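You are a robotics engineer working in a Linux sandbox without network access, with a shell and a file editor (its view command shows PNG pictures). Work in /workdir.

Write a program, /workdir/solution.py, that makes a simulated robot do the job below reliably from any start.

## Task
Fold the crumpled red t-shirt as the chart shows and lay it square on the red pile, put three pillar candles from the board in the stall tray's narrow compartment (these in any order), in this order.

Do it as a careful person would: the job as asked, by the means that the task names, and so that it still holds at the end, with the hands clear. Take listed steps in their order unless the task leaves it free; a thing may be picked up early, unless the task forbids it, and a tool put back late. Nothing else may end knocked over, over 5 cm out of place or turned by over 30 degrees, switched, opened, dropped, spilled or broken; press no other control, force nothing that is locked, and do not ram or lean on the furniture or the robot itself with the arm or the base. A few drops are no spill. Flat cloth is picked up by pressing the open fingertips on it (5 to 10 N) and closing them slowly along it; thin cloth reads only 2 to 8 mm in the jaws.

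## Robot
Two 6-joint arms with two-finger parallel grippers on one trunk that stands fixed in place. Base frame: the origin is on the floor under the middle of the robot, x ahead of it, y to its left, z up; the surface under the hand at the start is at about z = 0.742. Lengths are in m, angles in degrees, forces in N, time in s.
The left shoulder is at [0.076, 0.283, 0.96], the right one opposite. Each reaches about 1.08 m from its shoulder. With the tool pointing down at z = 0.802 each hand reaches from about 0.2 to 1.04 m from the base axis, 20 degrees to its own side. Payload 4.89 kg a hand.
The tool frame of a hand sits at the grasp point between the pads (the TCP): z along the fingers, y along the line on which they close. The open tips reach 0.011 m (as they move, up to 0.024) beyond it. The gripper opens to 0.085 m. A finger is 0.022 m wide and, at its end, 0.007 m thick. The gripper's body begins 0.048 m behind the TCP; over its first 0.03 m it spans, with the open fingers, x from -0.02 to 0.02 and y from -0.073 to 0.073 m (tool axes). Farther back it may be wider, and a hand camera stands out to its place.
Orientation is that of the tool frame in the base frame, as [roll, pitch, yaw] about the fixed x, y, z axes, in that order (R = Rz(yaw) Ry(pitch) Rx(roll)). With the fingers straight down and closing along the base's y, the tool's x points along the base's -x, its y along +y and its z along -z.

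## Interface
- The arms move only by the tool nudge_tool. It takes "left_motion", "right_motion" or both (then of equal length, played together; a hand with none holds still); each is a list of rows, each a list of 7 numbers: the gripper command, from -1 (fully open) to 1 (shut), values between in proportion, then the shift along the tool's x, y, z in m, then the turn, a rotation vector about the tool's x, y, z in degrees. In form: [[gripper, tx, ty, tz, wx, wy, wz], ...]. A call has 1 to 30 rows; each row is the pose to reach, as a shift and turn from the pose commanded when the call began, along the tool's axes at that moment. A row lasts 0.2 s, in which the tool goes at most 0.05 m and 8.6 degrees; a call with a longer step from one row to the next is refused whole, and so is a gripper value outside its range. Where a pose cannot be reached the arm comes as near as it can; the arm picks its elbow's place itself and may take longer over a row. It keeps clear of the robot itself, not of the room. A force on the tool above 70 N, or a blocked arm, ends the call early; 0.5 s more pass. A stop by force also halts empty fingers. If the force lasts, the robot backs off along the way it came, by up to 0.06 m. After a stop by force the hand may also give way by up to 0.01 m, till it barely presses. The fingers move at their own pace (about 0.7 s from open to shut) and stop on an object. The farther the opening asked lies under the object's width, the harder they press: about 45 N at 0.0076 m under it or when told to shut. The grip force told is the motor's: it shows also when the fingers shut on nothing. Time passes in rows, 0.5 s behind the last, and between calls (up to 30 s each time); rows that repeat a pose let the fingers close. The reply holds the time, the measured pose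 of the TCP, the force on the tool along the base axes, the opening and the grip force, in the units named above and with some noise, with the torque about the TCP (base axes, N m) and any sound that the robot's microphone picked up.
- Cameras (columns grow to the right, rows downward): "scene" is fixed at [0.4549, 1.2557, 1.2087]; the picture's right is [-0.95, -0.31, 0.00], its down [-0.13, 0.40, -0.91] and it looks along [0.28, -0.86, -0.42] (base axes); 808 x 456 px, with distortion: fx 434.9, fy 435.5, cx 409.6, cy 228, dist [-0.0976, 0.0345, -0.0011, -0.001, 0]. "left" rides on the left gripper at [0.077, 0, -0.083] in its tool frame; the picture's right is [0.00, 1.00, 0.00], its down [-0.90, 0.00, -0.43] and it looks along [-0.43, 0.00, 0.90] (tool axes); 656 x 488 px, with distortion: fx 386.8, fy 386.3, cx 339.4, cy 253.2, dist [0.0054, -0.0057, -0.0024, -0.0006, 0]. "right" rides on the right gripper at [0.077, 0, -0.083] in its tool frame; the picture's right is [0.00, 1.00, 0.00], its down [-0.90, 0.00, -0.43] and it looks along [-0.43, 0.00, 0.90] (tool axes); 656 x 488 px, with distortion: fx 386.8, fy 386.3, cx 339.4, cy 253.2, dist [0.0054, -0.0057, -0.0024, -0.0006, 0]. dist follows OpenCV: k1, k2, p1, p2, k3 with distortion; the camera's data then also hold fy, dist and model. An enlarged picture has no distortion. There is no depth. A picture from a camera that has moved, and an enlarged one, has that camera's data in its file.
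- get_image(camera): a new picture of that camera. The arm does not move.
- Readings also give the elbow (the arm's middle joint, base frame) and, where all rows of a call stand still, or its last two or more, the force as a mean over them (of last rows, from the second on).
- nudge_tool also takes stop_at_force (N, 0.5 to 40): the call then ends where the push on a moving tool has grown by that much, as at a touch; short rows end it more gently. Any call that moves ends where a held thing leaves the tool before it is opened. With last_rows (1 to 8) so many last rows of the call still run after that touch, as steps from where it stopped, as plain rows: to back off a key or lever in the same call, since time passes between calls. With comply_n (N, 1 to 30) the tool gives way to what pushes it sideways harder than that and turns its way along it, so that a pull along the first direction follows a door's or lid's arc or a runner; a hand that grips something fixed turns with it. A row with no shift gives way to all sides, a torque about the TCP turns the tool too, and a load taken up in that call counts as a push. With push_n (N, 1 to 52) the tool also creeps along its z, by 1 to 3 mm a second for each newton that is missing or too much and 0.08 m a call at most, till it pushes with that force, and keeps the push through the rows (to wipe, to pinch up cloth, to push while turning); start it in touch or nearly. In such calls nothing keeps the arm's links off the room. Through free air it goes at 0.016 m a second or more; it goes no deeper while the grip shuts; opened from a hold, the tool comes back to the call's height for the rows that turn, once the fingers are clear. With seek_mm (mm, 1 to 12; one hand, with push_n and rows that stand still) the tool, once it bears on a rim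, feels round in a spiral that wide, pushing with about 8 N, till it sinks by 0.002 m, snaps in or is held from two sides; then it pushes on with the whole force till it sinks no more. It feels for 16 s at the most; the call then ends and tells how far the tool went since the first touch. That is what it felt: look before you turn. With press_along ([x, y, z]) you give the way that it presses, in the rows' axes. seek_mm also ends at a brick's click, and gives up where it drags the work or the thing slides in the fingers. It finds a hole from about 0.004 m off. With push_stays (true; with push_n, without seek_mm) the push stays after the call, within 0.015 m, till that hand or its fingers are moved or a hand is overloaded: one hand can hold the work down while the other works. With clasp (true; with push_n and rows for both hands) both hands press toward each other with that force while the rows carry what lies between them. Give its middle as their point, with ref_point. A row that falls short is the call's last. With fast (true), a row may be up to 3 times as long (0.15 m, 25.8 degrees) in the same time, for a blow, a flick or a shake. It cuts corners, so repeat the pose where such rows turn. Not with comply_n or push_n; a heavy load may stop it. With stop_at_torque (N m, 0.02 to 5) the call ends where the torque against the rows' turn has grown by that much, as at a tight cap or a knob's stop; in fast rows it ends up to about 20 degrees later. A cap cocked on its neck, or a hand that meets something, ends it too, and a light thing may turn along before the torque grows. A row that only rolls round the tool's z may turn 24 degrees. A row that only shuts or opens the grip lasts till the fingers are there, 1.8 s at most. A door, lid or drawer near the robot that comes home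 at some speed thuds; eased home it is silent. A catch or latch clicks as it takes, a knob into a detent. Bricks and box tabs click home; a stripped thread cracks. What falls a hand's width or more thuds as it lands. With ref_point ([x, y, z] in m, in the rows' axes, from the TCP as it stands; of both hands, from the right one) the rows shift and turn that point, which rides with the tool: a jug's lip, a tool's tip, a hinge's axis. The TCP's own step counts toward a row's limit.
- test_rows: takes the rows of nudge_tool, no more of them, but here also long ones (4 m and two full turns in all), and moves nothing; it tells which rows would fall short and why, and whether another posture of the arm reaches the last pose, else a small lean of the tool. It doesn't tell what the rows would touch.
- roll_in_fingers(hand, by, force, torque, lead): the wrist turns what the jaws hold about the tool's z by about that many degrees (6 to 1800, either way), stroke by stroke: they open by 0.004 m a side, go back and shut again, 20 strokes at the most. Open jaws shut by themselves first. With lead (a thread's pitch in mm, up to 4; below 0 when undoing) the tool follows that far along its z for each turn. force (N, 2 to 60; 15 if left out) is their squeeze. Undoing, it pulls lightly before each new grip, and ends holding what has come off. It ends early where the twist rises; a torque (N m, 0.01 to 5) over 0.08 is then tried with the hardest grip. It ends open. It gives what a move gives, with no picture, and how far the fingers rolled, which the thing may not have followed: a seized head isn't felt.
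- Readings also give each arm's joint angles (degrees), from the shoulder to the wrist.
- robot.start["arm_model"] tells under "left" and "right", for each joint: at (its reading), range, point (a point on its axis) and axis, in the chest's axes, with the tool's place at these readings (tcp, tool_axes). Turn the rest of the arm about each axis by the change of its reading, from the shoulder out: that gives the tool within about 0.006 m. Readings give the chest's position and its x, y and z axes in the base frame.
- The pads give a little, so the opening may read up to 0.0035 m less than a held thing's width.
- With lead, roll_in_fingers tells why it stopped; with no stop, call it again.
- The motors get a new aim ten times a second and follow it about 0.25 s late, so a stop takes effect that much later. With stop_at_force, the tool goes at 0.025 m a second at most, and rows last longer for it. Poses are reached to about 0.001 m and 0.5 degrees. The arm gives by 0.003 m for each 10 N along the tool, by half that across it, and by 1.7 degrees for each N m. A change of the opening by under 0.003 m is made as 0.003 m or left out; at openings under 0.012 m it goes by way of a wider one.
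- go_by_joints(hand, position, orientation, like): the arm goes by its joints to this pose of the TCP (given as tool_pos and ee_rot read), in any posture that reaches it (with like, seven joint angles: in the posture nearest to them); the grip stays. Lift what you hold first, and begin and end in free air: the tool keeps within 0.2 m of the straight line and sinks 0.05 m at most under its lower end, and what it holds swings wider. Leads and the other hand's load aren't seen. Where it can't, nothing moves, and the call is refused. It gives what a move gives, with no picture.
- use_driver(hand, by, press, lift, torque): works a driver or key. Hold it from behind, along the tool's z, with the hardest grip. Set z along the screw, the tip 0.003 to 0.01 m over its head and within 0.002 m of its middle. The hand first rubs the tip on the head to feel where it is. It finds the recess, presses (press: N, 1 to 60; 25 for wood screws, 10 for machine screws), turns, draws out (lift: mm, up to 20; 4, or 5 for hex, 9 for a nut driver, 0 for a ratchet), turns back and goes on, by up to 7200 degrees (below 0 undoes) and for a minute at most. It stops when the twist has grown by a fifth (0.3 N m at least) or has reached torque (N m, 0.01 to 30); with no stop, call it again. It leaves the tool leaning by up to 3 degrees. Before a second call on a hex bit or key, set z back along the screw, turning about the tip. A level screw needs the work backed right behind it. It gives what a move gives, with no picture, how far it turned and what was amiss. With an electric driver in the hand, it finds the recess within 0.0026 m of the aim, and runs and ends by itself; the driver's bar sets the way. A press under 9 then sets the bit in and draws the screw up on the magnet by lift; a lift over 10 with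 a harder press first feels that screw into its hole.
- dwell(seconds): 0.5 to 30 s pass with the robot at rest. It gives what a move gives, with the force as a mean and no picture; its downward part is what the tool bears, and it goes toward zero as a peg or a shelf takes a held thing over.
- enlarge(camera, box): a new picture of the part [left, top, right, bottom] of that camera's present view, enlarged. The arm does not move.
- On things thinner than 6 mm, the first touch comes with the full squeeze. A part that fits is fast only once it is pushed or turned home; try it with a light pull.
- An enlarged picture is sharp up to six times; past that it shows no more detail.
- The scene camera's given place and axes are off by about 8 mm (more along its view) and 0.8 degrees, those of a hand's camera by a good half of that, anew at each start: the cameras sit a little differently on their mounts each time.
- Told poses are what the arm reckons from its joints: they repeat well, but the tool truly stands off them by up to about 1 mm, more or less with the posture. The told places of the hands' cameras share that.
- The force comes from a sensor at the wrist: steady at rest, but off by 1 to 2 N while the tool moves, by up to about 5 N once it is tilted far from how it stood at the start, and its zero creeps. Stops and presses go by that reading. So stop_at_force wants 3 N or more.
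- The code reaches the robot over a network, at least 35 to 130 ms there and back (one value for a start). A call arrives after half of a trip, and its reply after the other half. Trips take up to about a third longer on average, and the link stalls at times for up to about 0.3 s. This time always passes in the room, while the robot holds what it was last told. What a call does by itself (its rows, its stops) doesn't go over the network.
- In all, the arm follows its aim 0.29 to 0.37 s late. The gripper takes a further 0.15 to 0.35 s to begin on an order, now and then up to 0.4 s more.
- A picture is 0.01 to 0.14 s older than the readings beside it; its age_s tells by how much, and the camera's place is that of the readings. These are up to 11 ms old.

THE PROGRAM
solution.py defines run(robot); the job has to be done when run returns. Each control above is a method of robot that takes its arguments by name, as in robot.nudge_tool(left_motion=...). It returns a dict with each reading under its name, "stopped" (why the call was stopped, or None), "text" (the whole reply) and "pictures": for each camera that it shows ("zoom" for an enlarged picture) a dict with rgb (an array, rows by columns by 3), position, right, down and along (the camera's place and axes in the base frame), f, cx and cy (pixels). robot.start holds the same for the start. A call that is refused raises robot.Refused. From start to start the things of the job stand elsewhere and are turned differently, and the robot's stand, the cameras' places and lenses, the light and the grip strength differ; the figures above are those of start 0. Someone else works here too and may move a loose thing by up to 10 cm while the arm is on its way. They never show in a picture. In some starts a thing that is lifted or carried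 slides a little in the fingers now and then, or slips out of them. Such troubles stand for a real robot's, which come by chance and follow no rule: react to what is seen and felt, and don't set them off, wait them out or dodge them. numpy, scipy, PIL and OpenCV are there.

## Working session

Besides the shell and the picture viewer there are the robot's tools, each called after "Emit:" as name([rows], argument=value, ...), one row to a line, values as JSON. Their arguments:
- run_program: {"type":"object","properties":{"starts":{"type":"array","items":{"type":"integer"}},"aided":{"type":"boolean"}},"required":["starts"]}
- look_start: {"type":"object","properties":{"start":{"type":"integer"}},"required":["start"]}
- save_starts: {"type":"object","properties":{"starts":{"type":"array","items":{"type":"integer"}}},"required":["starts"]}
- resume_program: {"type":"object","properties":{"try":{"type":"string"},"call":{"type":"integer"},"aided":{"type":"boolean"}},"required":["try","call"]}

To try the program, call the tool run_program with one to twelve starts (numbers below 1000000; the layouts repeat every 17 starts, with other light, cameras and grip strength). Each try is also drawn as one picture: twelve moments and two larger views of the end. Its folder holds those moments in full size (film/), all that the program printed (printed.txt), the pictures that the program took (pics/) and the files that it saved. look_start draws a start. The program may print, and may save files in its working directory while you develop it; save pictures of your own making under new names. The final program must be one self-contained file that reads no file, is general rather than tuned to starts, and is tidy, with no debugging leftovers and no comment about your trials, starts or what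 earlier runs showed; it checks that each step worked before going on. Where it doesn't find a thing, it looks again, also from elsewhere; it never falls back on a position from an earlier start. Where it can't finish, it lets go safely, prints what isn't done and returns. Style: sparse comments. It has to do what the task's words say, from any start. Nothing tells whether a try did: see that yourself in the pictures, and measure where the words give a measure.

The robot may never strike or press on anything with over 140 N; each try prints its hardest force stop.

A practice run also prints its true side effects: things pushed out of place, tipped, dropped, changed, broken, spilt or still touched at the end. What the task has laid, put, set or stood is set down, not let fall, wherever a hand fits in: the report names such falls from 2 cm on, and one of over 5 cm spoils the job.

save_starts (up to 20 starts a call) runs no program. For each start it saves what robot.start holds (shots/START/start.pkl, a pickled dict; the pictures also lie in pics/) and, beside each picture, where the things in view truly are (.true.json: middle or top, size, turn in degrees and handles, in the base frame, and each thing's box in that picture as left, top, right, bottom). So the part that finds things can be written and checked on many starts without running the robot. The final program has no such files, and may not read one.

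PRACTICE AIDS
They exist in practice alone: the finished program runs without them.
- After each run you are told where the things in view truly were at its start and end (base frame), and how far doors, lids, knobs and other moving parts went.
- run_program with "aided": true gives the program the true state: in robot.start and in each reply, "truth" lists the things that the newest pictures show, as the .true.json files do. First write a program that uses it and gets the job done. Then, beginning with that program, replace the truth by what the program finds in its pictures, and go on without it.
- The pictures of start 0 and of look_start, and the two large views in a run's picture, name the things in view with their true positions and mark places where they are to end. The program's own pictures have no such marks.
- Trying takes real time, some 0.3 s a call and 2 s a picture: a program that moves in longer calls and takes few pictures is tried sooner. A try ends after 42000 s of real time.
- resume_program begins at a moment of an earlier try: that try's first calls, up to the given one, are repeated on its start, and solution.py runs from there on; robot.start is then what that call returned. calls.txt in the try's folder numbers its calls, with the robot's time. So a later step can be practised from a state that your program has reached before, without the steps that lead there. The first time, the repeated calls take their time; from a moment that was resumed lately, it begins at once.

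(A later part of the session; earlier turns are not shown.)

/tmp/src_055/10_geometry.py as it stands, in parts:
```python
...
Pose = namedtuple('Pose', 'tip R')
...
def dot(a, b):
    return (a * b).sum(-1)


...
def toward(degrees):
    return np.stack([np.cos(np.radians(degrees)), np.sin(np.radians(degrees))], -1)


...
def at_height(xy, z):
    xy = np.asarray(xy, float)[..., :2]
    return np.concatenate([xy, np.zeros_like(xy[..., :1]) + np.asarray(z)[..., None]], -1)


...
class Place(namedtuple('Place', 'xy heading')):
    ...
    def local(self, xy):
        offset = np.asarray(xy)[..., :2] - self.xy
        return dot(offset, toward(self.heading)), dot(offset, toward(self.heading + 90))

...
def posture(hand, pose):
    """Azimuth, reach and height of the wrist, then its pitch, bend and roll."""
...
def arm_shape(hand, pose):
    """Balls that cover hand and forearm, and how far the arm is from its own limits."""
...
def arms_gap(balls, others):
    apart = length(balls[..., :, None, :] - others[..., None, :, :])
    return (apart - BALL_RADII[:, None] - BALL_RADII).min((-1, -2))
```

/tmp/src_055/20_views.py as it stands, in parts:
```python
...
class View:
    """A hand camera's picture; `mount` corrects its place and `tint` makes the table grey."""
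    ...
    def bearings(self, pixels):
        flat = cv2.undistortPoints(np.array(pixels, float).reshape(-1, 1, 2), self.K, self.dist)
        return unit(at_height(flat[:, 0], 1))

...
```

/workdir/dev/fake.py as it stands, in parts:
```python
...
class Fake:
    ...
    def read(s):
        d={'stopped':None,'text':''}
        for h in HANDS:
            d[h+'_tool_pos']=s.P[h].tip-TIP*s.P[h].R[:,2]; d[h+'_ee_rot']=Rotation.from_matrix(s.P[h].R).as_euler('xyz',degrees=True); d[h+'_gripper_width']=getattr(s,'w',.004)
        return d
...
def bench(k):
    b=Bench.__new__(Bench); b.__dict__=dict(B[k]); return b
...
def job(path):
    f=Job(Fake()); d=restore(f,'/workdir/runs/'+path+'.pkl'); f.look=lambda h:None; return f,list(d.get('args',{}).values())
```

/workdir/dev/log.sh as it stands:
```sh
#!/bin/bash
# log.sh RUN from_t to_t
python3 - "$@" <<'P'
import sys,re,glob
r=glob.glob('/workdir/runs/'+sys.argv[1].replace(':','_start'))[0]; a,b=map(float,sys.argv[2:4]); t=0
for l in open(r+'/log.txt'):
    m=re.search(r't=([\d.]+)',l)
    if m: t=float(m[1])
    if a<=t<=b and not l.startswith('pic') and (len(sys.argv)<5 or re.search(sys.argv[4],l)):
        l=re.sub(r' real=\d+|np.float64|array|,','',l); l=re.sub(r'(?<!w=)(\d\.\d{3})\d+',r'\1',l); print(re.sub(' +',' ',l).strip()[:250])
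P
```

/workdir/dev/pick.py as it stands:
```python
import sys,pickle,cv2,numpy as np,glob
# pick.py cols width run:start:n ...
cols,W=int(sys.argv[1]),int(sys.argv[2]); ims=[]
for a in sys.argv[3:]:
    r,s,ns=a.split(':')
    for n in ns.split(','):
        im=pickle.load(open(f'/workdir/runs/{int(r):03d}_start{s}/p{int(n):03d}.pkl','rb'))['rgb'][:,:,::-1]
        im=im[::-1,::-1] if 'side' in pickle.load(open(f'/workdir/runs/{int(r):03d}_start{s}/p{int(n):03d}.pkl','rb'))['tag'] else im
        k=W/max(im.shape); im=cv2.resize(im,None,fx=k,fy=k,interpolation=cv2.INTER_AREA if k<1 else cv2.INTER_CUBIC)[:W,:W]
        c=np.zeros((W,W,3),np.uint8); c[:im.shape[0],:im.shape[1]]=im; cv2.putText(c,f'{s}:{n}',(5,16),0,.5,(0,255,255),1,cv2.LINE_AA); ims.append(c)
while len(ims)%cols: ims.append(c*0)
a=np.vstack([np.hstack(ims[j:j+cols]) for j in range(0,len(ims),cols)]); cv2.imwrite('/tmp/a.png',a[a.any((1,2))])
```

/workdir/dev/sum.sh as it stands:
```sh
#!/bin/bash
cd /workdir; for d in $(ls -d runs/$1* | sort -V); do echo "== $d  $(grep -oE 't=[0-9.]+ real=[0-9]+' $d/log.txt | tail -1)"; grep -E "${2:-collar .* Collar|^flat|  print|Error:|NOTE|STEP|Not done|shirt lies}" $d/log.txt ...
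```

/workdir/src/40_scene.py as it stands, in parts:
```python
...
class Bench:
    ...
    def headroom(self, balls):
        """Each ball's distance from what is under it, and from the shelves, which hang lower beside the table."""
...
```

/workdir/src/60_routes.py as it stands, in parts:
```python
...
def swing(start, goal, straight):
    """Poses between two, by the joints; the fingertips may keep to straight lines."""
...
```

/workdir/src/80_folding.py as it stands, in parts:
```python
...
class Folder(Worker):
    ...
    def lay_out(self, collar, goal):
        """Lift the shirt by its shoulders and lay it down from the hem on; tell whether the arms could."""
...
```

```bash
cd /workdir && ASP=1 python3 dev/sheet.py 062_start158 6 320 ortho && W=170 dev/sum.sh 062_start158; cat dev/fake.py dev/plans.py
```

```text
== runs/062_start158  t=236.3 real=2025
STEP unfurl call 21 t=41.7
STEP draw call 33 t=80.3 right Place(xy=([0.902, 0.074]), heading=(-27.137))
  collar 1.1 Collar(place=Place(xy=([0.863, 0.102]), heading=(-22.443)), grips=([[0.857, 0.252],
STEP lay_out call 41 t=104.2 Place(xy=([ 0.914, -0.125]), heading=(-51.672))
flat None () [] q80 0.029 max 0.061 off [0. 0.] 0.0 ext [-0.038 -0.474  0.175 -0.212] [0, 0]
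  print [-0.171 -0.014] -1.0 814
flat None () [1] q80 0.032 max 0.061 off [0. 0.] 0.0 ext [-0.038 -0.474  0.175 -0.212] [0, 0]
  print [-0.171 -0.014] -1.0 814
flat None () [-1] q80 0.027 max 0.041 off [0. 0.] 0.0 ext [-0.038 -0.474  0.175 -0.212] [0, 0]
  print [-0.171 -0.014] -1.0 814
flat None () [1, -1] q80 0.036 max 0.061 off [0. 0.] 0.0 ext [-0.038 -0.474  0.175 -0.212] [0, 0]
  print [-0.171 -0.014] -1.0 814
STEP unfurl call 53 t=141.4
STEP draw call 66 t=184.7 left Place(xy=([0.88, 0.01]), heading=(-4.380))
  collar 0.7 Collar(place=Place(xy=([ 0.851, -0.094]), heading=(-9.156)), grips=([[ 0.81 ,  0.052],
STEP lay_out call 74 t=207.9 Place(xy=([ 0.914, -0.125]), heading=(-51.672))
NOTE the arms found no free way ['place_shirt', 'fold_sides', 'spread', 'traced', 'lay_out', 'pinch', 'travel', 'free_way'] t=207.9
  collar 0.6 Collar(place=Place(xy=([ 0.851, -0.094]), heading=(-9.209)), grips=([[ 0.81 ,  0.052],
STEP lay_out call 78 t=222.3 Place(xy=([ 0.914, -0.125]), heading=(-51.672))
NOTE the arms found no free way ['place_shirt', 'fold_sides', 'spread', 'traced', 'lay_out', 'pinch', 'travel', 'free_way'] t=222.3
  collar 0.7 Collar(place=Place(xy=([ 0.851, -0.094]), heading=(-9.206)), grips=([[ 0.809,  0.052],
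STEP lay_out call 82 t=236.3 Place(xy=([ 0.914, -0.125]), heading=(-51.672))
NOTE the arms found no free way ['place_shirt', 'fold_sides', 'spread', 'traced', 'lay_out', 'pinch', 'travel', 'free_way'] t=236.3
RuntimeError: too many setbacks
exec(open('/workdir/dev/load.py').read())
class Fake:
    class Refused(Exception): pass
    def __init__(s):
        s.P=dict(PARK); s.t=0; s.start=s.read()
    def read(s):
        d={'stopped':None,'text':''}
        for h in HANDS:
            d[h+'_tool_pos']=s.P[h].tip-TIP*s.P[h].R[:,2]; d[h+'_ee_rot']=Rotation.from_matrix(s.P[h].R).as_euler('xyz',degrees=True); d[h+'_gripper_width']=getattr(s,'w',.004)
        return d
    def nudge_tool(s,**kw):
        path=None
        for h in HANDS:
            if h+'_motion' in kw:
                rows=np.array(kw[h+'_motion']); p,R=s.P[h]; tcp=p-TIP*R[:,2]
                assert length(np.diff(np.vstack([[0,0,0],rows[:,1:4]]),axis=0)).max()<.05
                path=path or [dict(s.P) for _ in rows]
                for st,r in zip(path,rows):
                    R1=R@turned(r[4:]); st[h]=Pose(tcp+R@r[1:4]+TIP*R1[:,2],R1)
        s.P=path[-1]; s.t+=.2*len(path)+.5
        m=slack(None,path).min()
        if m<-.004: st=path[slack(None,path).argmin()]; print('   SLACK %.3f'%m,[(st[h].tip.round(2),posture(h,st[h]).round(2),arm_shape(h,st[h])[1]) for h in HANDS],sys._getframe(2).f_code.co_name,sys._getframe(3).f_code.co_name)
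        return s.read()
_route=best_route
def best_route(*a,**k):
    t0=time.time(); legs=_route(*a,**k)
    if 'V' in os.environ: print('  ',sys._getframe(2).f_code.co_name,'%.1fs'%(time.time()-t0),*[f"{h[0]}: {legs[1][-1][h].tip[:2].round(2)} yaw {bearing(legs[1][-1][h].R[:,1])-90:.0f} leans {[int(np.degrees(np.arccos(min(1,-l[-1][h].R[2,2])))+.5) for l in legs]}" for h in legs[0][0]])
    return legs
B=pickle.load(open('/tmp/benches.pkl','rb'))
def bench(k):
    b=Bench.__new__(Bench); b.__dict__=dict(B[k]); return b
exec('def _plain'+open('/workdir/dev/debug.py').read().split('def _plain')[1].split('import traceback')[0])
def job(path):
    f=Job(Fake()); d=restore(f,'/workdir/runs/'+path+'.pkl'); f.look=lambda h:None; return f,list(d.get('args',{}).values())
exec(open('/workdir/dev/fake.py').read())
ims=[]
for k in map(int,sys.argv[1:] or B):
    b=bench(k); g=Grid(Place(np.array([.72,.1]),0),.45,.75,.005 if len(sys.argv)>5 or len(sys.argv)==1 else .0033)
    for h in HANDS:
        H=ROOM.sample(b.heights,g.xy)-b.z; im=np.dstack([np.where(b.inside(g.xy)>0,200,60)-np.clip(H*1800,0,150)]*3).clip(0,255).astype(np.uint8)
        for hh,col in ((LEFT,(0,0,255)),(RIGHT,(255,0,255))): im[abs(distance_from(hh,g.xy)-.93)<.002]=col
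        c,T=plan_trail(b,h,-32); D=plan_draw(b,h); dc=0
        if not isinstance(D,Place): dc,D=D
        def dots(P,col,r=1):
            for q in g.index(np.reshape(P,(-1,2))).T: cv2.circle(im,(int(q[1]),int(q[0])),r,col,-1)
        dots(D.point(*(DRAWN*(1,-SIDE[h])).T),(255,0,0)); dots(D.point(-.11,-SIDE[h]*SLEEVE_GRIP),(255,120,0),4)
        dots(T.point(np.linspace(-.18,.28,24)),(0,150,0),2); dots(T.point(.28),(0,150,0),5); dots(T.point(.04,-.1),(0,255,0),4); dots(b.heap,(255,255,0),4)
        ims.append(upright(im,f'{k} {h} trail {c:.1f} draw {dc:.1f}'))
sheet(ims,6 if len(ims)>8 else 4)
```

View /tmp/a.png

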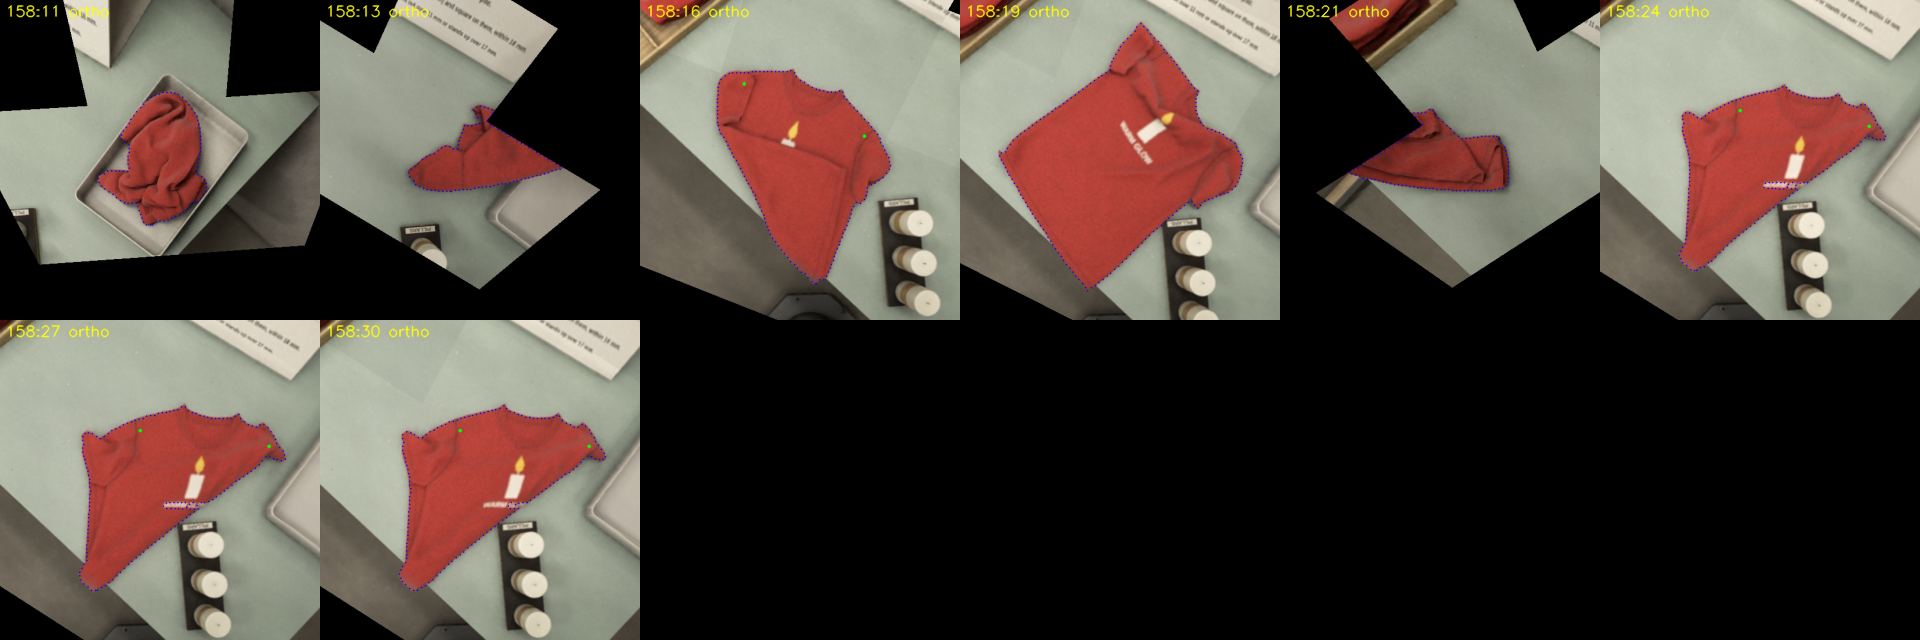

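```bash
cd /workdir && dev/log.sh 062:158 100 135; python3 dev/pick.py 3 640 62:158:17,18,19
```

```text
[see_cloth/overlook/travel] t=102.9 l: p=[0.645 0.193 1.251] F=[-0.2 0.4 0.1] w=0.0846 r: p=[0.368 -0.48 1.173] F=[0.5 0.9 -0.8] w=0.085
[see_cloth/overlook/travel] t=104.2 l: p=[0.743 0.155 1.232] F=[-0.5 0.5 0.0] w=0.0846 r: p=[0.370 -0.480 1.173] F=[1.2 -0.3 -0.2] w=0.085
collar 1.1 Collar(place=Place(xy=([0.863 0.102]) heading=(-22.443)) grips=([[0.857 0.252]
[0.75 0.004]]) spots=([[-0.062 0.14 ]
[-0.062 -0.14 ]]))
expected collar -8.9 [-0.047 0.007] 5
STEP lay_out call 41 t=104.2 Place(xy=([ 0.914 -0.125]) heading=(-51.672))
route l: yaw -113 leans [0 0 10 14 22 10 30 30 30 30] r: yaw 67 leans [0 0 0 10 10 10 30 30 30 20]
[lay_out/pinch/travel] t=112.9 l: p=[0.857 0.250 0.842] F=[-0.2 -0.5 0.6] w=0.0304 r: p=[0.752 0.003 0.844] F=[1.2 0.1 -0.5] w=0.0296
[lay_out/pinch/follow] t=114.9 l: p=[0.857 0.252 0.774] F=[-0.6 -0.7 2.5] w=0.0304 r: p=[0.749 0.004 0.774] F=[0.6 -0.1 0.1] w=0.0296
[spread/lay_out/pinch] t=116.2 l: p=[0.857 0.251 0.774] F=[-0.66 -0.45 4.37] w=0.0304 r: p=[0.749 0.005 0.773] F=[-0.4 -0.66 4.21] w=0.03
[spread/lay_out/pinch] t=122.1 l: p=[0.857 0.252 0.774] F=[-1.61 0.46 6.02] w=0.0035 r: p=[0.749 0.005 0.774] F=[0.11 1.51 5.61] w=0.0043
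[spread/lay_out/follow] t=126.2 l: p=[0.793 0.234 1.317] F=[0.5 -0.6 -0.6] w=0.0035 r: p=[0.588 0.064 1.316] F=[1.4 0.3 0.3] w=0.0043
[spread/lay_out/follow] t=128.0 l: p=[0.707 0.355 1.240] F=[0.2 -0.2 -0.5] w=0.0035 r: p=[0.494 0.180 1.241] F=[0.9 0.0 -0.5] w=0.0043
[spread/lay_out/follow] t=132.8 l: p=[0.974 0.016 0.780] F=[-0.4 -0.1 -0.6] w=0.0035 r: p=[0.760 -0.150 0.778] F=[0.2 1.2 -1.6] w=0.0039
```

View /tmp/a.png

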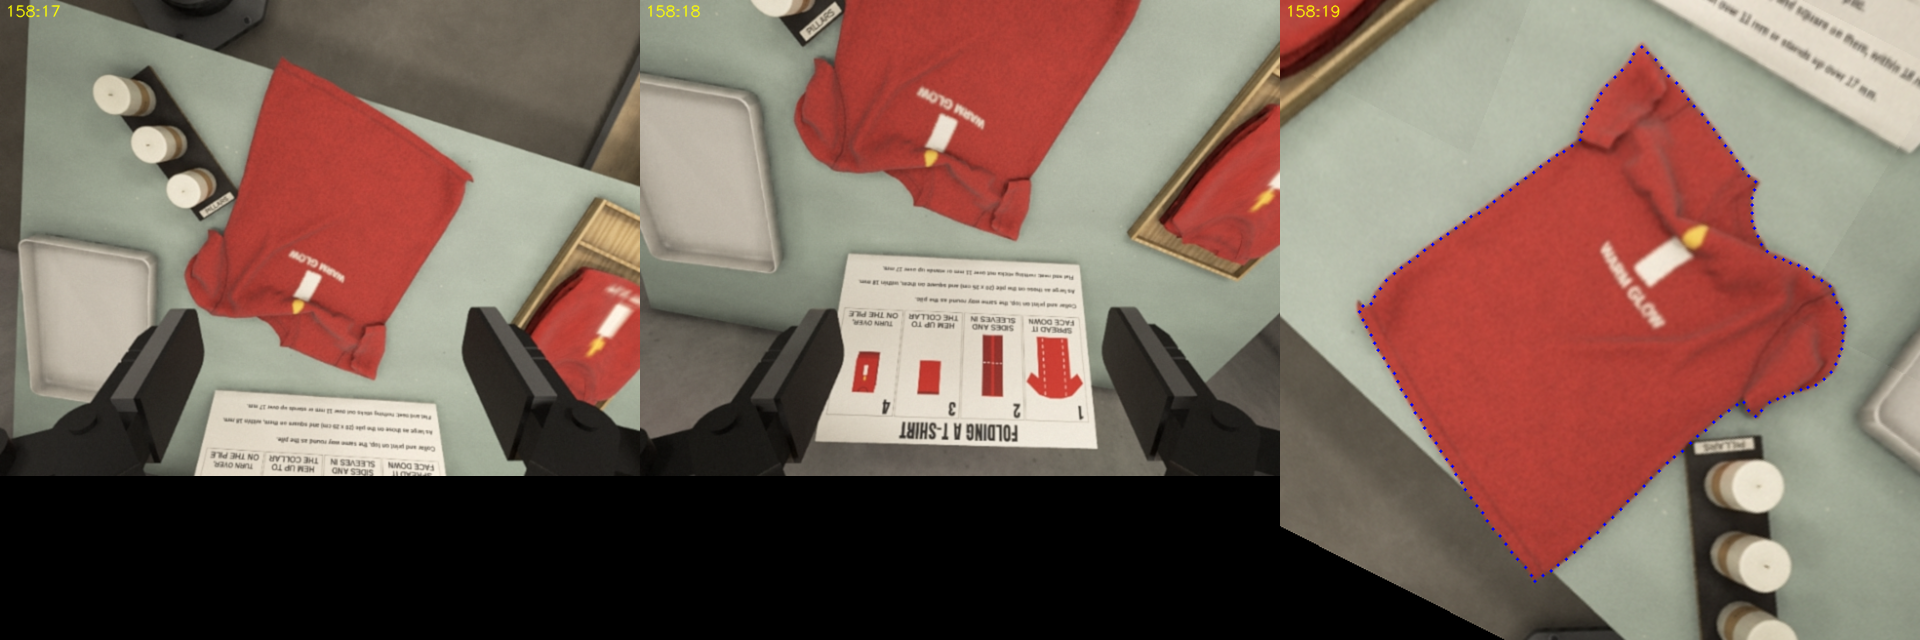

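```bash
cd /workdir && cat > /tmp/t6.py <<'E'
exec(open('/workdir/dev/fake.py').read())
f,a=job('062_start158/state74'); b=f.bench
p=pickle.load(open('/workdir/runs/062_start158/p023.pkl','rb')); print(p['tag'])
f.arms.reading=p['reading']; f.robot.P=f.arms.poses()
print(b.top,b.shelves)
_fw=free_way
def free_way(bench,start,goal,tether=np.inf):
    print('start',{h:(start[h].tip,posture(h,start[h]).round(2)) for h in start}); print('goal',{h:(goal[h].tip,posture(h,goal[h]).round(2)) for h in goal})
    for straight in (1,0):
        path=[start]+swing(start,goal,straight)
        poses = {hand: Pose(*map(np.array, zip(*(stop[hand] for stop in path)))) for hand in HANDS}
        balls, gaps = map(list, zip(*(arm_shape(hand, poses[hand]) for hand in HANDS)))
        print(straight,'limits',gaps,'gap',arms_gap(*balls),'head',[bench.headroom(x).min(-1) for x in balls],[bench.headroom(x).argmin(-1) for x in balls],sep='\n')
    return _fw(bench,start,goal,tether)
try: f.lay_out(*a)
except Setback as e: print(e)
E
python3 /tmp/t6.py
```

```text
see_cloth/overlook
Box(place=Place(xy=array([0.968 , 0.0303]), heading=np.float64(46.83495588904851)), ahead=np.float64(0.6182950965201791), left=np.float64(0.40973954730578777)) Box(place=Place(xy=array([ 1.2668, -0.25  ]), heading=np.float64(46.83495588904851)), ahead=np.float64(0.6182950965201791), left=0.32)
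start {'left': (array([0.7063, 0.0266, 1.2095]), array([-20.71,   0.62,   0.5 ,   6.29,  -1.16,  10.42])), 'right': (array([ 0.3696, -0.4794,  1.1503]), array([-35.81,   0.19,   0.46,   0.04,  -0.22, -35.81]))}
goal {'left': (array([0.8098, 0.0518, 0.8173]), array([-16.92,   0.72,   0.12,   0.  ,   0.  ,  80.11])), 'right': (array([ 0.777 , -0.2145,  0.8173]), array([  5.64,   0.63,   0.12,   0.  ,   0.  , -77.33]))}
1
limits
[array([0.0145, 0.0246, 0.034 , 0.0425, 0.0502, 0.0571, 0.0631, 0.0681, 0.0723, 0.0754, 0.0777, 0.0789, 0.0792, 0.0784, 0.0768, 0.0741]), array([0.0901, 0.09  , 0.09  , 0.09  , 0.09  , 0.09  , 0.09  , 0.09  , 0.09  , 0.09  , 0.09  , 0.09  , 0.09  , 0.09  , 0.09  , 0.09  ])]
gap
[0.2615 0.2805 0.2953 0.3058 0.3122 0.3148 0.314  0.3104 0.3045 0.2966 0.2749 0.2528 0.2312 0.2101 0.1898 0.1703]
head
[array([0.2417, 0.2373, 0.2328, 0.2283, 0.2239, 0.2231, 0.2182, 0.2177, 0.2122, 0.2063, 0.2004, 0.1766, 0.1504, 0.1243, 0.0981, 0.072 ]), array([ 0.1253,  0.1149,  0.1047,  0.0949,  0.0854,  0.0762,  0.0672,  0.0509,  0.0356,  0.0211,  0.0072, -0.006 , -0.0187,  0.0016,  0.0301,  0.0398])]
[array([1, 1, 1, 1, 1, 5, 5, 6, 7, 7, 7, 0, 0, 0, 0, 0]), array([ 3,  3,  3,  3,  3,  3, 10, 10, 10, 10, 10, 10, 10, 10, 11, 11])]
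0
limits
[array([0.0145, 0.0245, 0.0337, 0.0421, 0.0498, 0.0565, 0.0624, 0.0675, 0.0716, 0.0748, 0.077 , 0.0783, 0.0787, 0.0781, 0.0766, 0.0741]), array([0.0901, 0.0901, 0.0901, 0.0901, 0.0901, 0.09  , 0.09  , 0.09  , 0.09  , 0.09  , 0.09  , 0.09  , 0.09  , 0.09  , 0.09  , 0.09  ])]
gap
[0.2615 0.2715 0.2813 0.2903 0.298  0.304  0.3079 0.3094 0.3083 0.3046 0.2982 0.2892 0.2742 0.2415 0.2068 0.1703]
head
[array([0.2417, 0.237 , 0.2322, 0.2276, 0.2229, 0.222 , 0.217 , 0.2165, 0.211 , 0.2051, 0.1993, 0.1763, 0.1502, 0.1241, 0.098 , 0.072 ]), array([ 0.1253,  0.1017,  0.0795,  0.059 ,  0.0403,  0.0237,  0.0094, -0.0026, -0.0015, -0.0171, -0.0303, -0.0408, -0.0486, -0.0183,  0.0185,  0.0398])]
[array([1, 1, 1, 1, 1, 5, 5, 6, 7, 7, 7, 0, 0, 0, 0, 0]), array([ 3,  3,  3,  3,  3,  3,  3,  3, 10, 10, 10, 10, 10, 10, 11, 11])]
the arms found no free way
```

```bash
cd /workdir && ls runs/062_start158/film | head -20; ls shots/5/pics 2>/dev/null; python3 - <<'E'
import cv2,glob,numpy as np
ims=[cv2.imread(glob.glob(f'/workdir/shots/{k}/pics/*scene.png')[0]) for k in (5,0,8,14)]
cv2.imwrite('/tmp/a.png',np.vstack([np.hstack(ims[:2]),np.hstack(ims[2:])]))
E
```

```text
00_0s.png
01_17s.png
02_42s.png
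03_53s.png
04_72s.png
05_91s.png
06_113s.png
07_133s.png
08_162s.png
09_181s.png
10_221s.png
11_236s.png
000_left.json
000_left.png
000_left.true.json
000_right.json
000_right.png
000_right.true.json
000_scene.json
000_scene.png
000_scene.true.json
```

View /tmp/a.png

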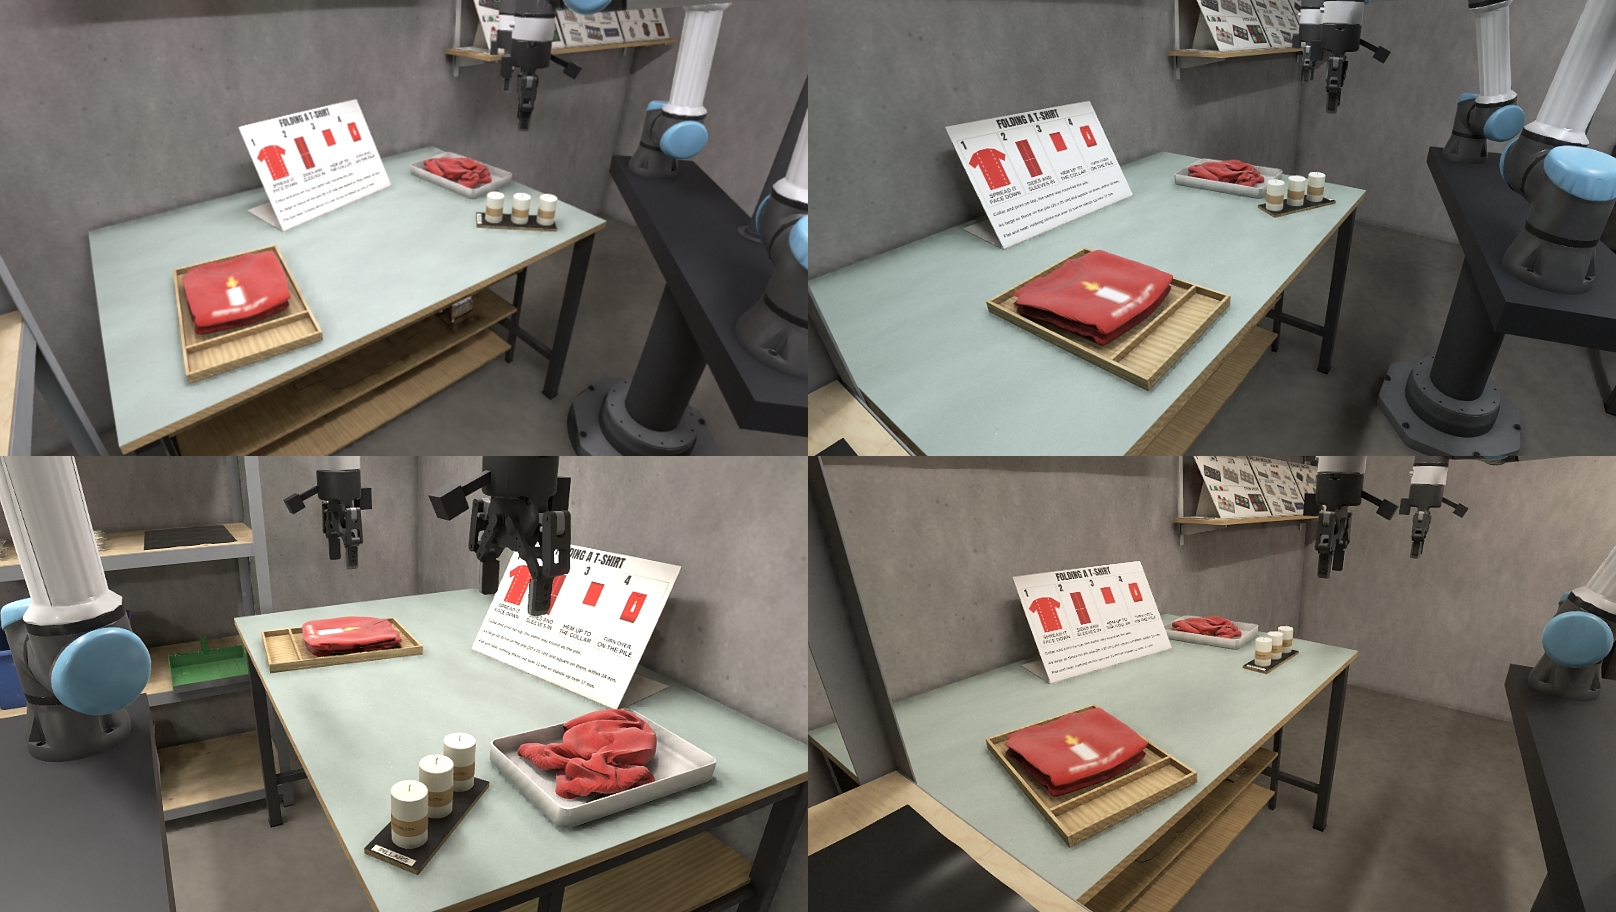

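```bash
cd /workdir && cat > /tmp/t7.py <<'E'
exec(open('/workdir/dev/fake.py').read())
import json
crops=[]
for k,px in ((5,[(447,52),(477,57),(670,42)]),(0,[(361,52),(395,57),(490,50)]),(14,[(365,66),(397,70),(500,62)])):
    d=pickle.load(open(f'/workdir/shots/{k}/start.pkl','rb')); v=View(d['pictures']['scene']); b=bench(k); S=b.shelves.place
    rays=v.bearings(px)@v.axes.T
    n=at_height(toward(S.heading+90),0)
    t=dot(at_height(S.xy,0)-v.eye,n)/dot(rays[0],n); P0=v.eye+t*rays[0]
    print(k,b.shelves.ahead,b.top.left,[(np.round(S.local(P),3),round(P[2]-b.z,3)) for P in [v.eye+r*(P0[2]-v.eye[2])/r[2] for r in rays]], v.eye)
    # same 'ahead' as the wall corner
    m=at_height(toward(S.heading),0); t=dot(P0-v.eye,m)/dot(rays[1],m); print('   ',np.round(S.local(v.eye+t*rays[1]),3))
    u=px[0][0]; crops.append(cv2.resize(v.rgb[0:110,u-30:u+130,::-1],None,fx=4,fy=4,interpolation=cv2.INTER_CUBIC))
cv2.imwrite('/tmp/a.png',np.hstack(crops))
E
python3 /tmp/t7.py
```

```text
5 0.6213461209107317 0.4099885654711301 [(array([-0.689, -0.   ]), np.float64(0.35)), (array([-0.697,  0.159]), np.float64(0.35)), (array([-1.965,  0.246]), np.float64(0.35))] [0.5946 1.065  1.3264]
    [-0.689  0.168]
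0 0.604667553055936 0.41020750002459044 [(array([-0.668, -0.   ]), np.float64(0.391)), (array([-0.445,  0.305]), np.float64(0.391)), (array([-1.149,  0.327]), np.float64(0.391))] [0.4549 1.2557 1.2087]
    [-0.668  0.156]
14 0.6170961912565993 0.4083256298186124 [(array([-0.644,  0.   ]), np.float64(0.341)), (array([-0.557,  0.218]), np.float64(0.341)), (array([-1.199,  0.336]), np.float64(0.341))] [0.3779 0.8026 1.208 ]
    [-0.644  0.156]
```

View /tmp/a.png

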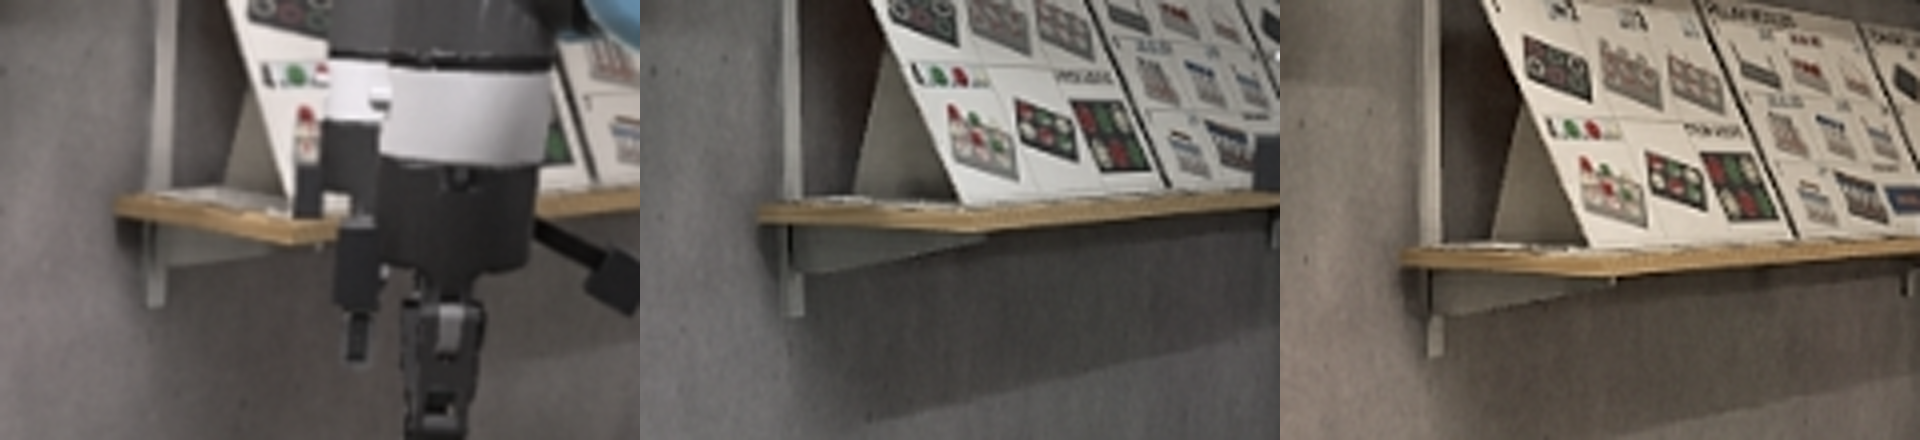

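```bash
cd /workdir && cat dev/ed.py && python3 - <<'E'
exec(open('/workdir/dev/ed.py').read())
E
ASP=1 python3 dev/sheet.py 062_start153 6 320 ortho; cp /tmp/a.png /tmp/b.png; ASP=1 python3 dev/sheet.py 062_start161 6 320 ortho; python3 -c "
import cv2,numpy as np
cv2.imwrite('/tmp/a.png',np.vstack([cv2.imread('/tmp/b.png'),cv2.imread('/tmp/a.png')]))"; W=150 dev/sum.sh 062_start153 'STEP|NOTE|Error:';  W=150 dev/sum.sh 062_start161 'STEP|NOTE|Error:'
```

```text
def sub(p,a,b):
    import glob; p=glob.glob('/workdir/src/'+p+'*')[0] if '/' not in p else p
    s=open(p).read(); assert a in s,(p,a); open(p,'w').write(s.replace(a,b))
def cut(p,a,b,new):
    import glob; p=glob.glob('/workdir/src/'+p+'*')[0] if '/' not in p else p
    s=open(p).read(); i=s.index(a); j=s.index(b,i) if b else len(s); open(p,'w').write(s[:i]+new+s[j:])
== runs/062_start153  t=291.6 real=2371
STEP unfurl call 21 t=51.0
NOTE the arms found no way ['place_shirt', 'fold_sides', 'spread', 'traced', 'unfurl', 'take_far_end', 'route', 'best_route', 'best_route'] t=83.0
STEP unfurl call 39 t=119.5
STEP draw call 51 t=165.7 left Place(xy=([0.874, 0.337]), heading=(-10.108))
STEP unfurl call 60 t=194.3
NOTE the cloth would not be pinched ['place_shirt', 'fold_sides', 'spread', 'traced', 'unfurl', 'take_far_end', 'pinch'] t=255.1
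STEP unfurl call 92 t=291.6
RuntimeError: enough unfurl
== runs/062_start161  t=297.7 real=2653
STEP unfurl call 21 t=47.7
STEP draw call 35 t=88.9 left Place(xy=([0.71 , 0.432]), heading=(-14.388))
STEP lay_out call 43 t=114.4 Place(xy=([0.873, 0.377]), heading=(-9.878))
STEP unfurl call 55 t=154.8
STEP draw call 67 t=198.3 left Place(xy=([0.71 , 0.432]), heading=(-14.388))
STEP unfurl call 75 t=226.4
STEP draw call 88 t=272.1 left Place(xy=([0.71 , 0.432]), heading=(-14.388))
STEP unfurl call 96 t=297.7
RuntimeError: enough unfurl
```

View /tmp/a.png

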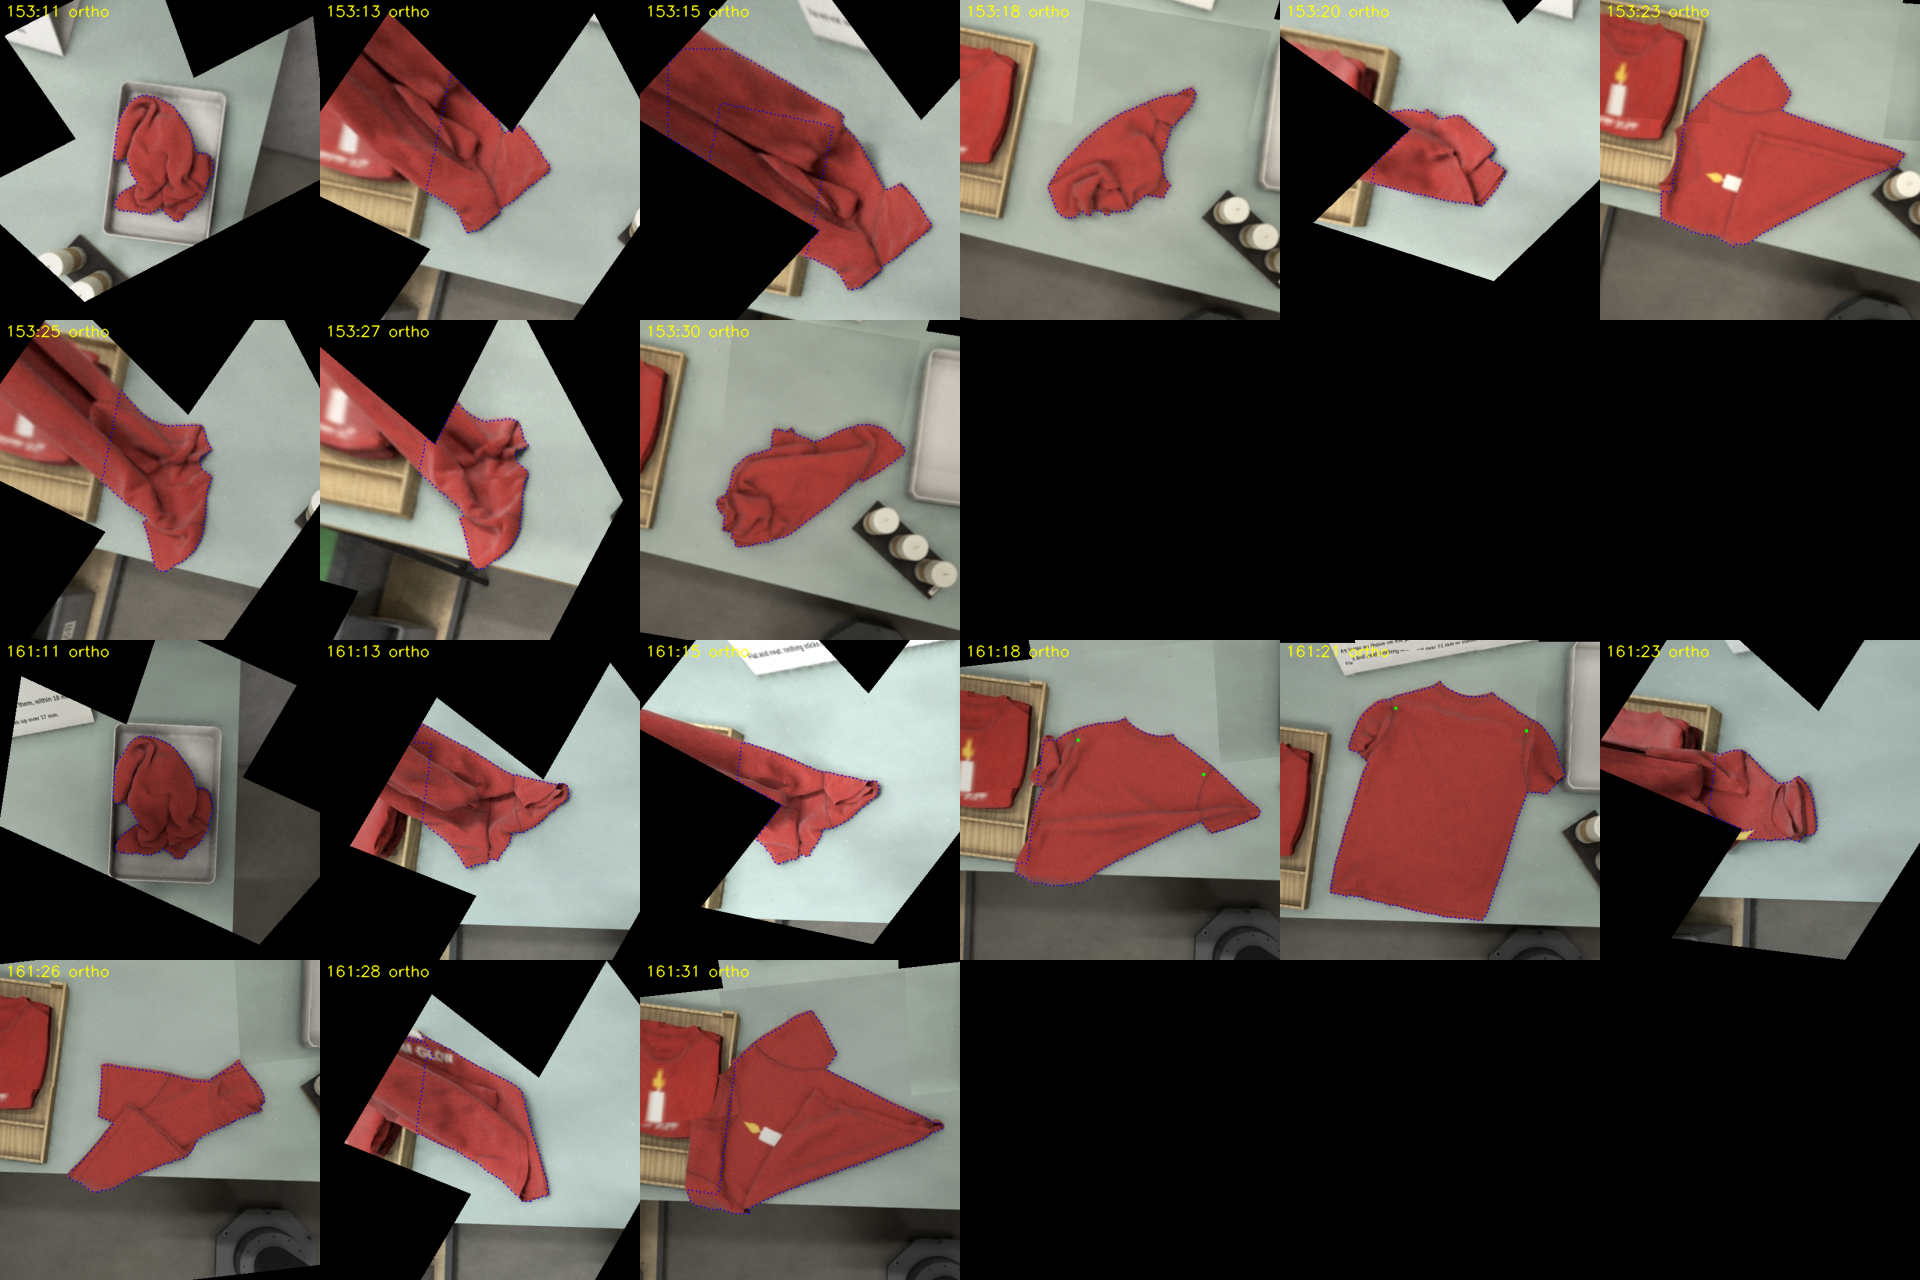

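```bash
cd /workdir && cat dev/height.py dev/scans.py dev/load.py; grep -h "^M \|^SCAN" runs/06[345]_start154/log.txt
```

```text
# height map of the packet by plane sweep
exec(open('/workdir/dev/cloths.py').read())
def sweep(V,pile,z0,cell=.001,hs=np.arange(-.012,.07,.002)):
    g=Grid(pile,.15,.14,cell); G=[]
    for v in V:
        y=np.log(v.rgb.astype(np.float32).sum(2)+30); G.append(cv2.GaussianBlur(y,(0,0),.7)-cv2.GaussianBlur(y,(0,0),4))
    S=[]
    for h in hs:
        P=at_height(g.xy,z0+h); I=[]; M=[]
        for v,y in zip(V,G):
            i=cv2.remap(y,v.project(P).astype(np.float32),None,1); m=v.shows(P); I.append(m*i/np.sqrt(cv2.GaussianBlur(i*i,(0,0),3)+1e-6)); M.append(m*1.)
        n=sum(M); S.append(cv2.GaussianBlur((sum(I)**2-sum(i*i for i in I))/np.maximum(n*(n-1),1),(0,0),5))
    S=np.array(S); H=hs[S.argmax(0)]; return g,ndimage.median_filter(H,9),S.max(0)
def show(V,pile,z0,name):
    g,H,c=sweep(V,pile,z0); v=min(V,key=lambda v:length(v.eye[:2]-pile.xy))
    P=at_height(g.xy,z0+.015); im=cv2.remap(v.rgb,v.project(P).astype(np.float32),None,cv2.INTER_CUBIC)
    red=agreed(V,g,z0+.012,lambda c:c.red,.7); m=ndimage.binary_fill_holes(blob(red,red)); inner=g.depth(m)>.004
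    A,Lf=pile.local(g.xy[m]); print(name,len(V),'views; ahead %d %d'%(1000*A.min(),1000*A.max()),'sides',[(int(1000*Lf[abs(A-x)<.005].max()),int(1000*Lf[abs(A-x)<.005].min())) for x in (-.1,-.05,0,.04,.08)],'height 50/95/99',(1000*np.quantile(H[inner],[.5,.95,.99])).round())
    col=cv2.applyColorMap(np.uint8(np.clip(H/.06,0,1)*255),cv2.COLORMAP_TURBO)[:,:,::-1]*np.where(m,1,.3)[...,None]
    q=g.index(pile.point(np.array([-.122,.122]),np.array([-.105,.105]))).astype(int); cv2.rectangle(im,(q[1,0],q[0,0]),(q[1,1],q[0,1]),(0,255,0),1)
    return np.vstack([upright(im,name),upright(col)])
if sys.argv[0].endswith('height.py'):
    ims=[]
    for run in runs(*sys.argv[1:]):
        L=open(run+'/log.txt').read()
        m=re.search(r'STEP (?:stock_candles|scan) call (\d+)',L)
        if not m: continue
        b,d=state(f'{run}/state{m[1]}.pkl'); pile=b.stall.pile.place
        P=[pickle.load(open(f'{run}/p{int(n):03d}.pkl','rb')) for n in re.findall(r'pic (\d+) (?:left|right)',L[m.end():])]
        V=[View(p,d['mounts'][p['cam']],d['tints'][p['cam']]) for p in P]
        V=[v for v in V if v.shows(at_height(pile.point(*patch(-.12,.12,.1)),b.z+.06)).mean()>.6]
        V=[v for i,v in enumerate(V) if all(length(v.eye-u.eye)>.02 for u in V[:i])]
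        ims.append(show(V,pile,b.z+PILE_TOP,run.split('/')[-1]))
    sheet(ims,6)
# scans.py statefile runs...
import sys
exec(open('/workdir/dev/height.py').read())
b,d=state('/workdir/runs/'+sys.argv[1]+'.pkl'); ims=[]
for run in sorted(runs(*sys.argv[2:])):
    L=open(run+'/log.txt').read()
    for m in re.finditer(r'SCAN (\S+) (\d+) (\d+)\n.*\n(.*)',L):
        P=[pickle.load(open(f'{run}/p{n:03d}.pkl','rb')) for n in range(int(m[2]),int(m[3])+2)]
        im=show([View(p,d['mounts'][p['cam']],d['tints'][p['cam']]) for p in P[:-1]],b.stall.pile.place,b.z+PILE_TOP,run.split('/')[-1][:4]+m[1]); print('   ',m[4][:200])
        s=P[-1]['rgb']; w=s.shape[1]; s=s[:,int(.18*w):int(.86*w)]; s=cv2.resize(s,(im.shape[1],int(s.shape[0]*im.shape[1]/s.shape[1])),interpolation=cv2.INTER_AREA)
        ims.append(np.vstack([im,s]))
    if 'CRASH' in L: print(L[L.index('CRASH'):][-600:])
sheet(ims,min(6,len(ims)))
import glob,pickle,sys,os,time,re,json
for _f in sorted(glob.glob('/workdir/src/*.py')): exec(compile(open(_f).read(),_f,'exec'))
np.set_printoptions(precision=4, suppress=True, linewidth=200)
def pics(run): return [pickle.load(open(f,'rb')) for f in sorted(glob.glob(run+'/p[0-9]*.pkl'))]
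def runs(*pat): return sorted([r for p in pat for r in glob.glob(f'/workdir/runs/{p}'+('' if '_' in p else '_*'))],key=lambda r:int(r.split('start')[-1]))
def truth(P):
    T={}
    for p in P:
        for t in p.get('truth') or []:
            L=T.setdefault(t['name'],[]); k=t.get('centre',t.get('top'))
            if not any(np.allclose(k,u.get('centre',u.get('top')),atol=.003) for u in L): L.append(t)
    return T
def sheet(ims,cols,f='/tmp/a.png'):
    H=max(i.shape[0] for i in ims); W=max(i.shape[1] for i in ims)
    ims=[np.pad(np.clip(i,0,255).astype(np.uint8),((0,H-i.shape[0]),(0,W-i.shape[1]),(0,0))) for i in ims]
    while len(ims)%cols: ims.append(ims[0]*0)
    cv2.imwrite(f,np.vstack([np.hstack(ims[j:j+cols]) for j in range(0,len(ims),cols)])[:,:,::-1])
def upright(im,label=''):
    im=np.ascontiguousarray(np.clip(im,0,255)[::-1,::-1].astype(np.uint8)); cv2.putText(im,str(label),(3,15),0,.5,(255,255,0),1,cv2.LINE_AA); return im
M strip [(-244, 103), (-257, -94), (214, -93), (210, 95), (-243, 27), (-245, -38), (128, 56), (131, -61)] z [-56, -57, -46, -42] high -25 mid -41
M lay0 [(85, 107), (95, -68), (203, -94), (178, 99), (127, 70), (138, -43), (130, 28), (156, -42)] z [69, 55, 161, 162] high 320 mid 201
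M lay1 [(86, -62), (207, -92), (182, 98), (96, 108), (137, 70), (134, -54), (132, 27), (156, -43)] z [-14, -20, 77, 79] high 237 mid 119
M lay2 [(54, 107), (39, -80), (140, -99), (129, 99), (134, 62), (133, -65), (62, 25), (90, -42)] z [-7, -11, 51, 57] high 211 mid 98
M lay3 [(-25, 92), (-26, -86), (118, -95), (119, 111), (135, 66), (131, -65), (46, 26), (63, -43)] z [0, -4, 6, 28] high 147 mid 51
M lay4 [(-87, 93), (-96, -85), (104, -97), (119, 114), (129, 70), (124, -66), (42, 27), (47, -44)] z [11, 7, 5, 21] high 71 mid 20
M laid [(-121, 89), (-119, -86), (114, -68), (110, 114), (116, 70), (114, -68), (30, 27), (32, -46)] z [13, 14, 5, 19] high 39 mid 12
M pat [(-123, 90), (-119, -87), (75, -112), (110, 114), (116, 70), (113, -68), (30, 27), (33, -46)] z [13, 8, 5, 18] high 34 mid 11
M laid [(-117, 93), (-121, -86), (89, -95), (107, 127), (115, 87), (100, -65), (31, 22), (33, -41)] z [14, 19, 5, 21] high 41 mid 12
M pat0 [(-126, 91), (-122, -87), (83, -100), (107, 127), (115, 87), (100, -64), (31, 22), (33, -41)] z [14, 20, 5, 21] high 41 mid 12
SCAN laid 1 4
M laid [(-128, 82), (-123, -89), (111, -102), (98, 120), (104, 113), (111, -102), (19, 25), (31, -43)] z [4, 17, 5, 13] high 37 mid 11
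SCAN side 6 9
M side [(-36, -26), (89, -143), (156, 155), (-26, 149), (88, 134), (98, -136), (133, 50), (100, 36)] z [-25, 4, -32, 6] high 53 mid 9
SCAN top 11 14
M top [(-36, -26), (89, -143), (159, 155), (-35, 143), (89, 134), (98, -136), (133, 50), (100, 35)] z [-26, 4, -33, 5] high 49 mid 7
```

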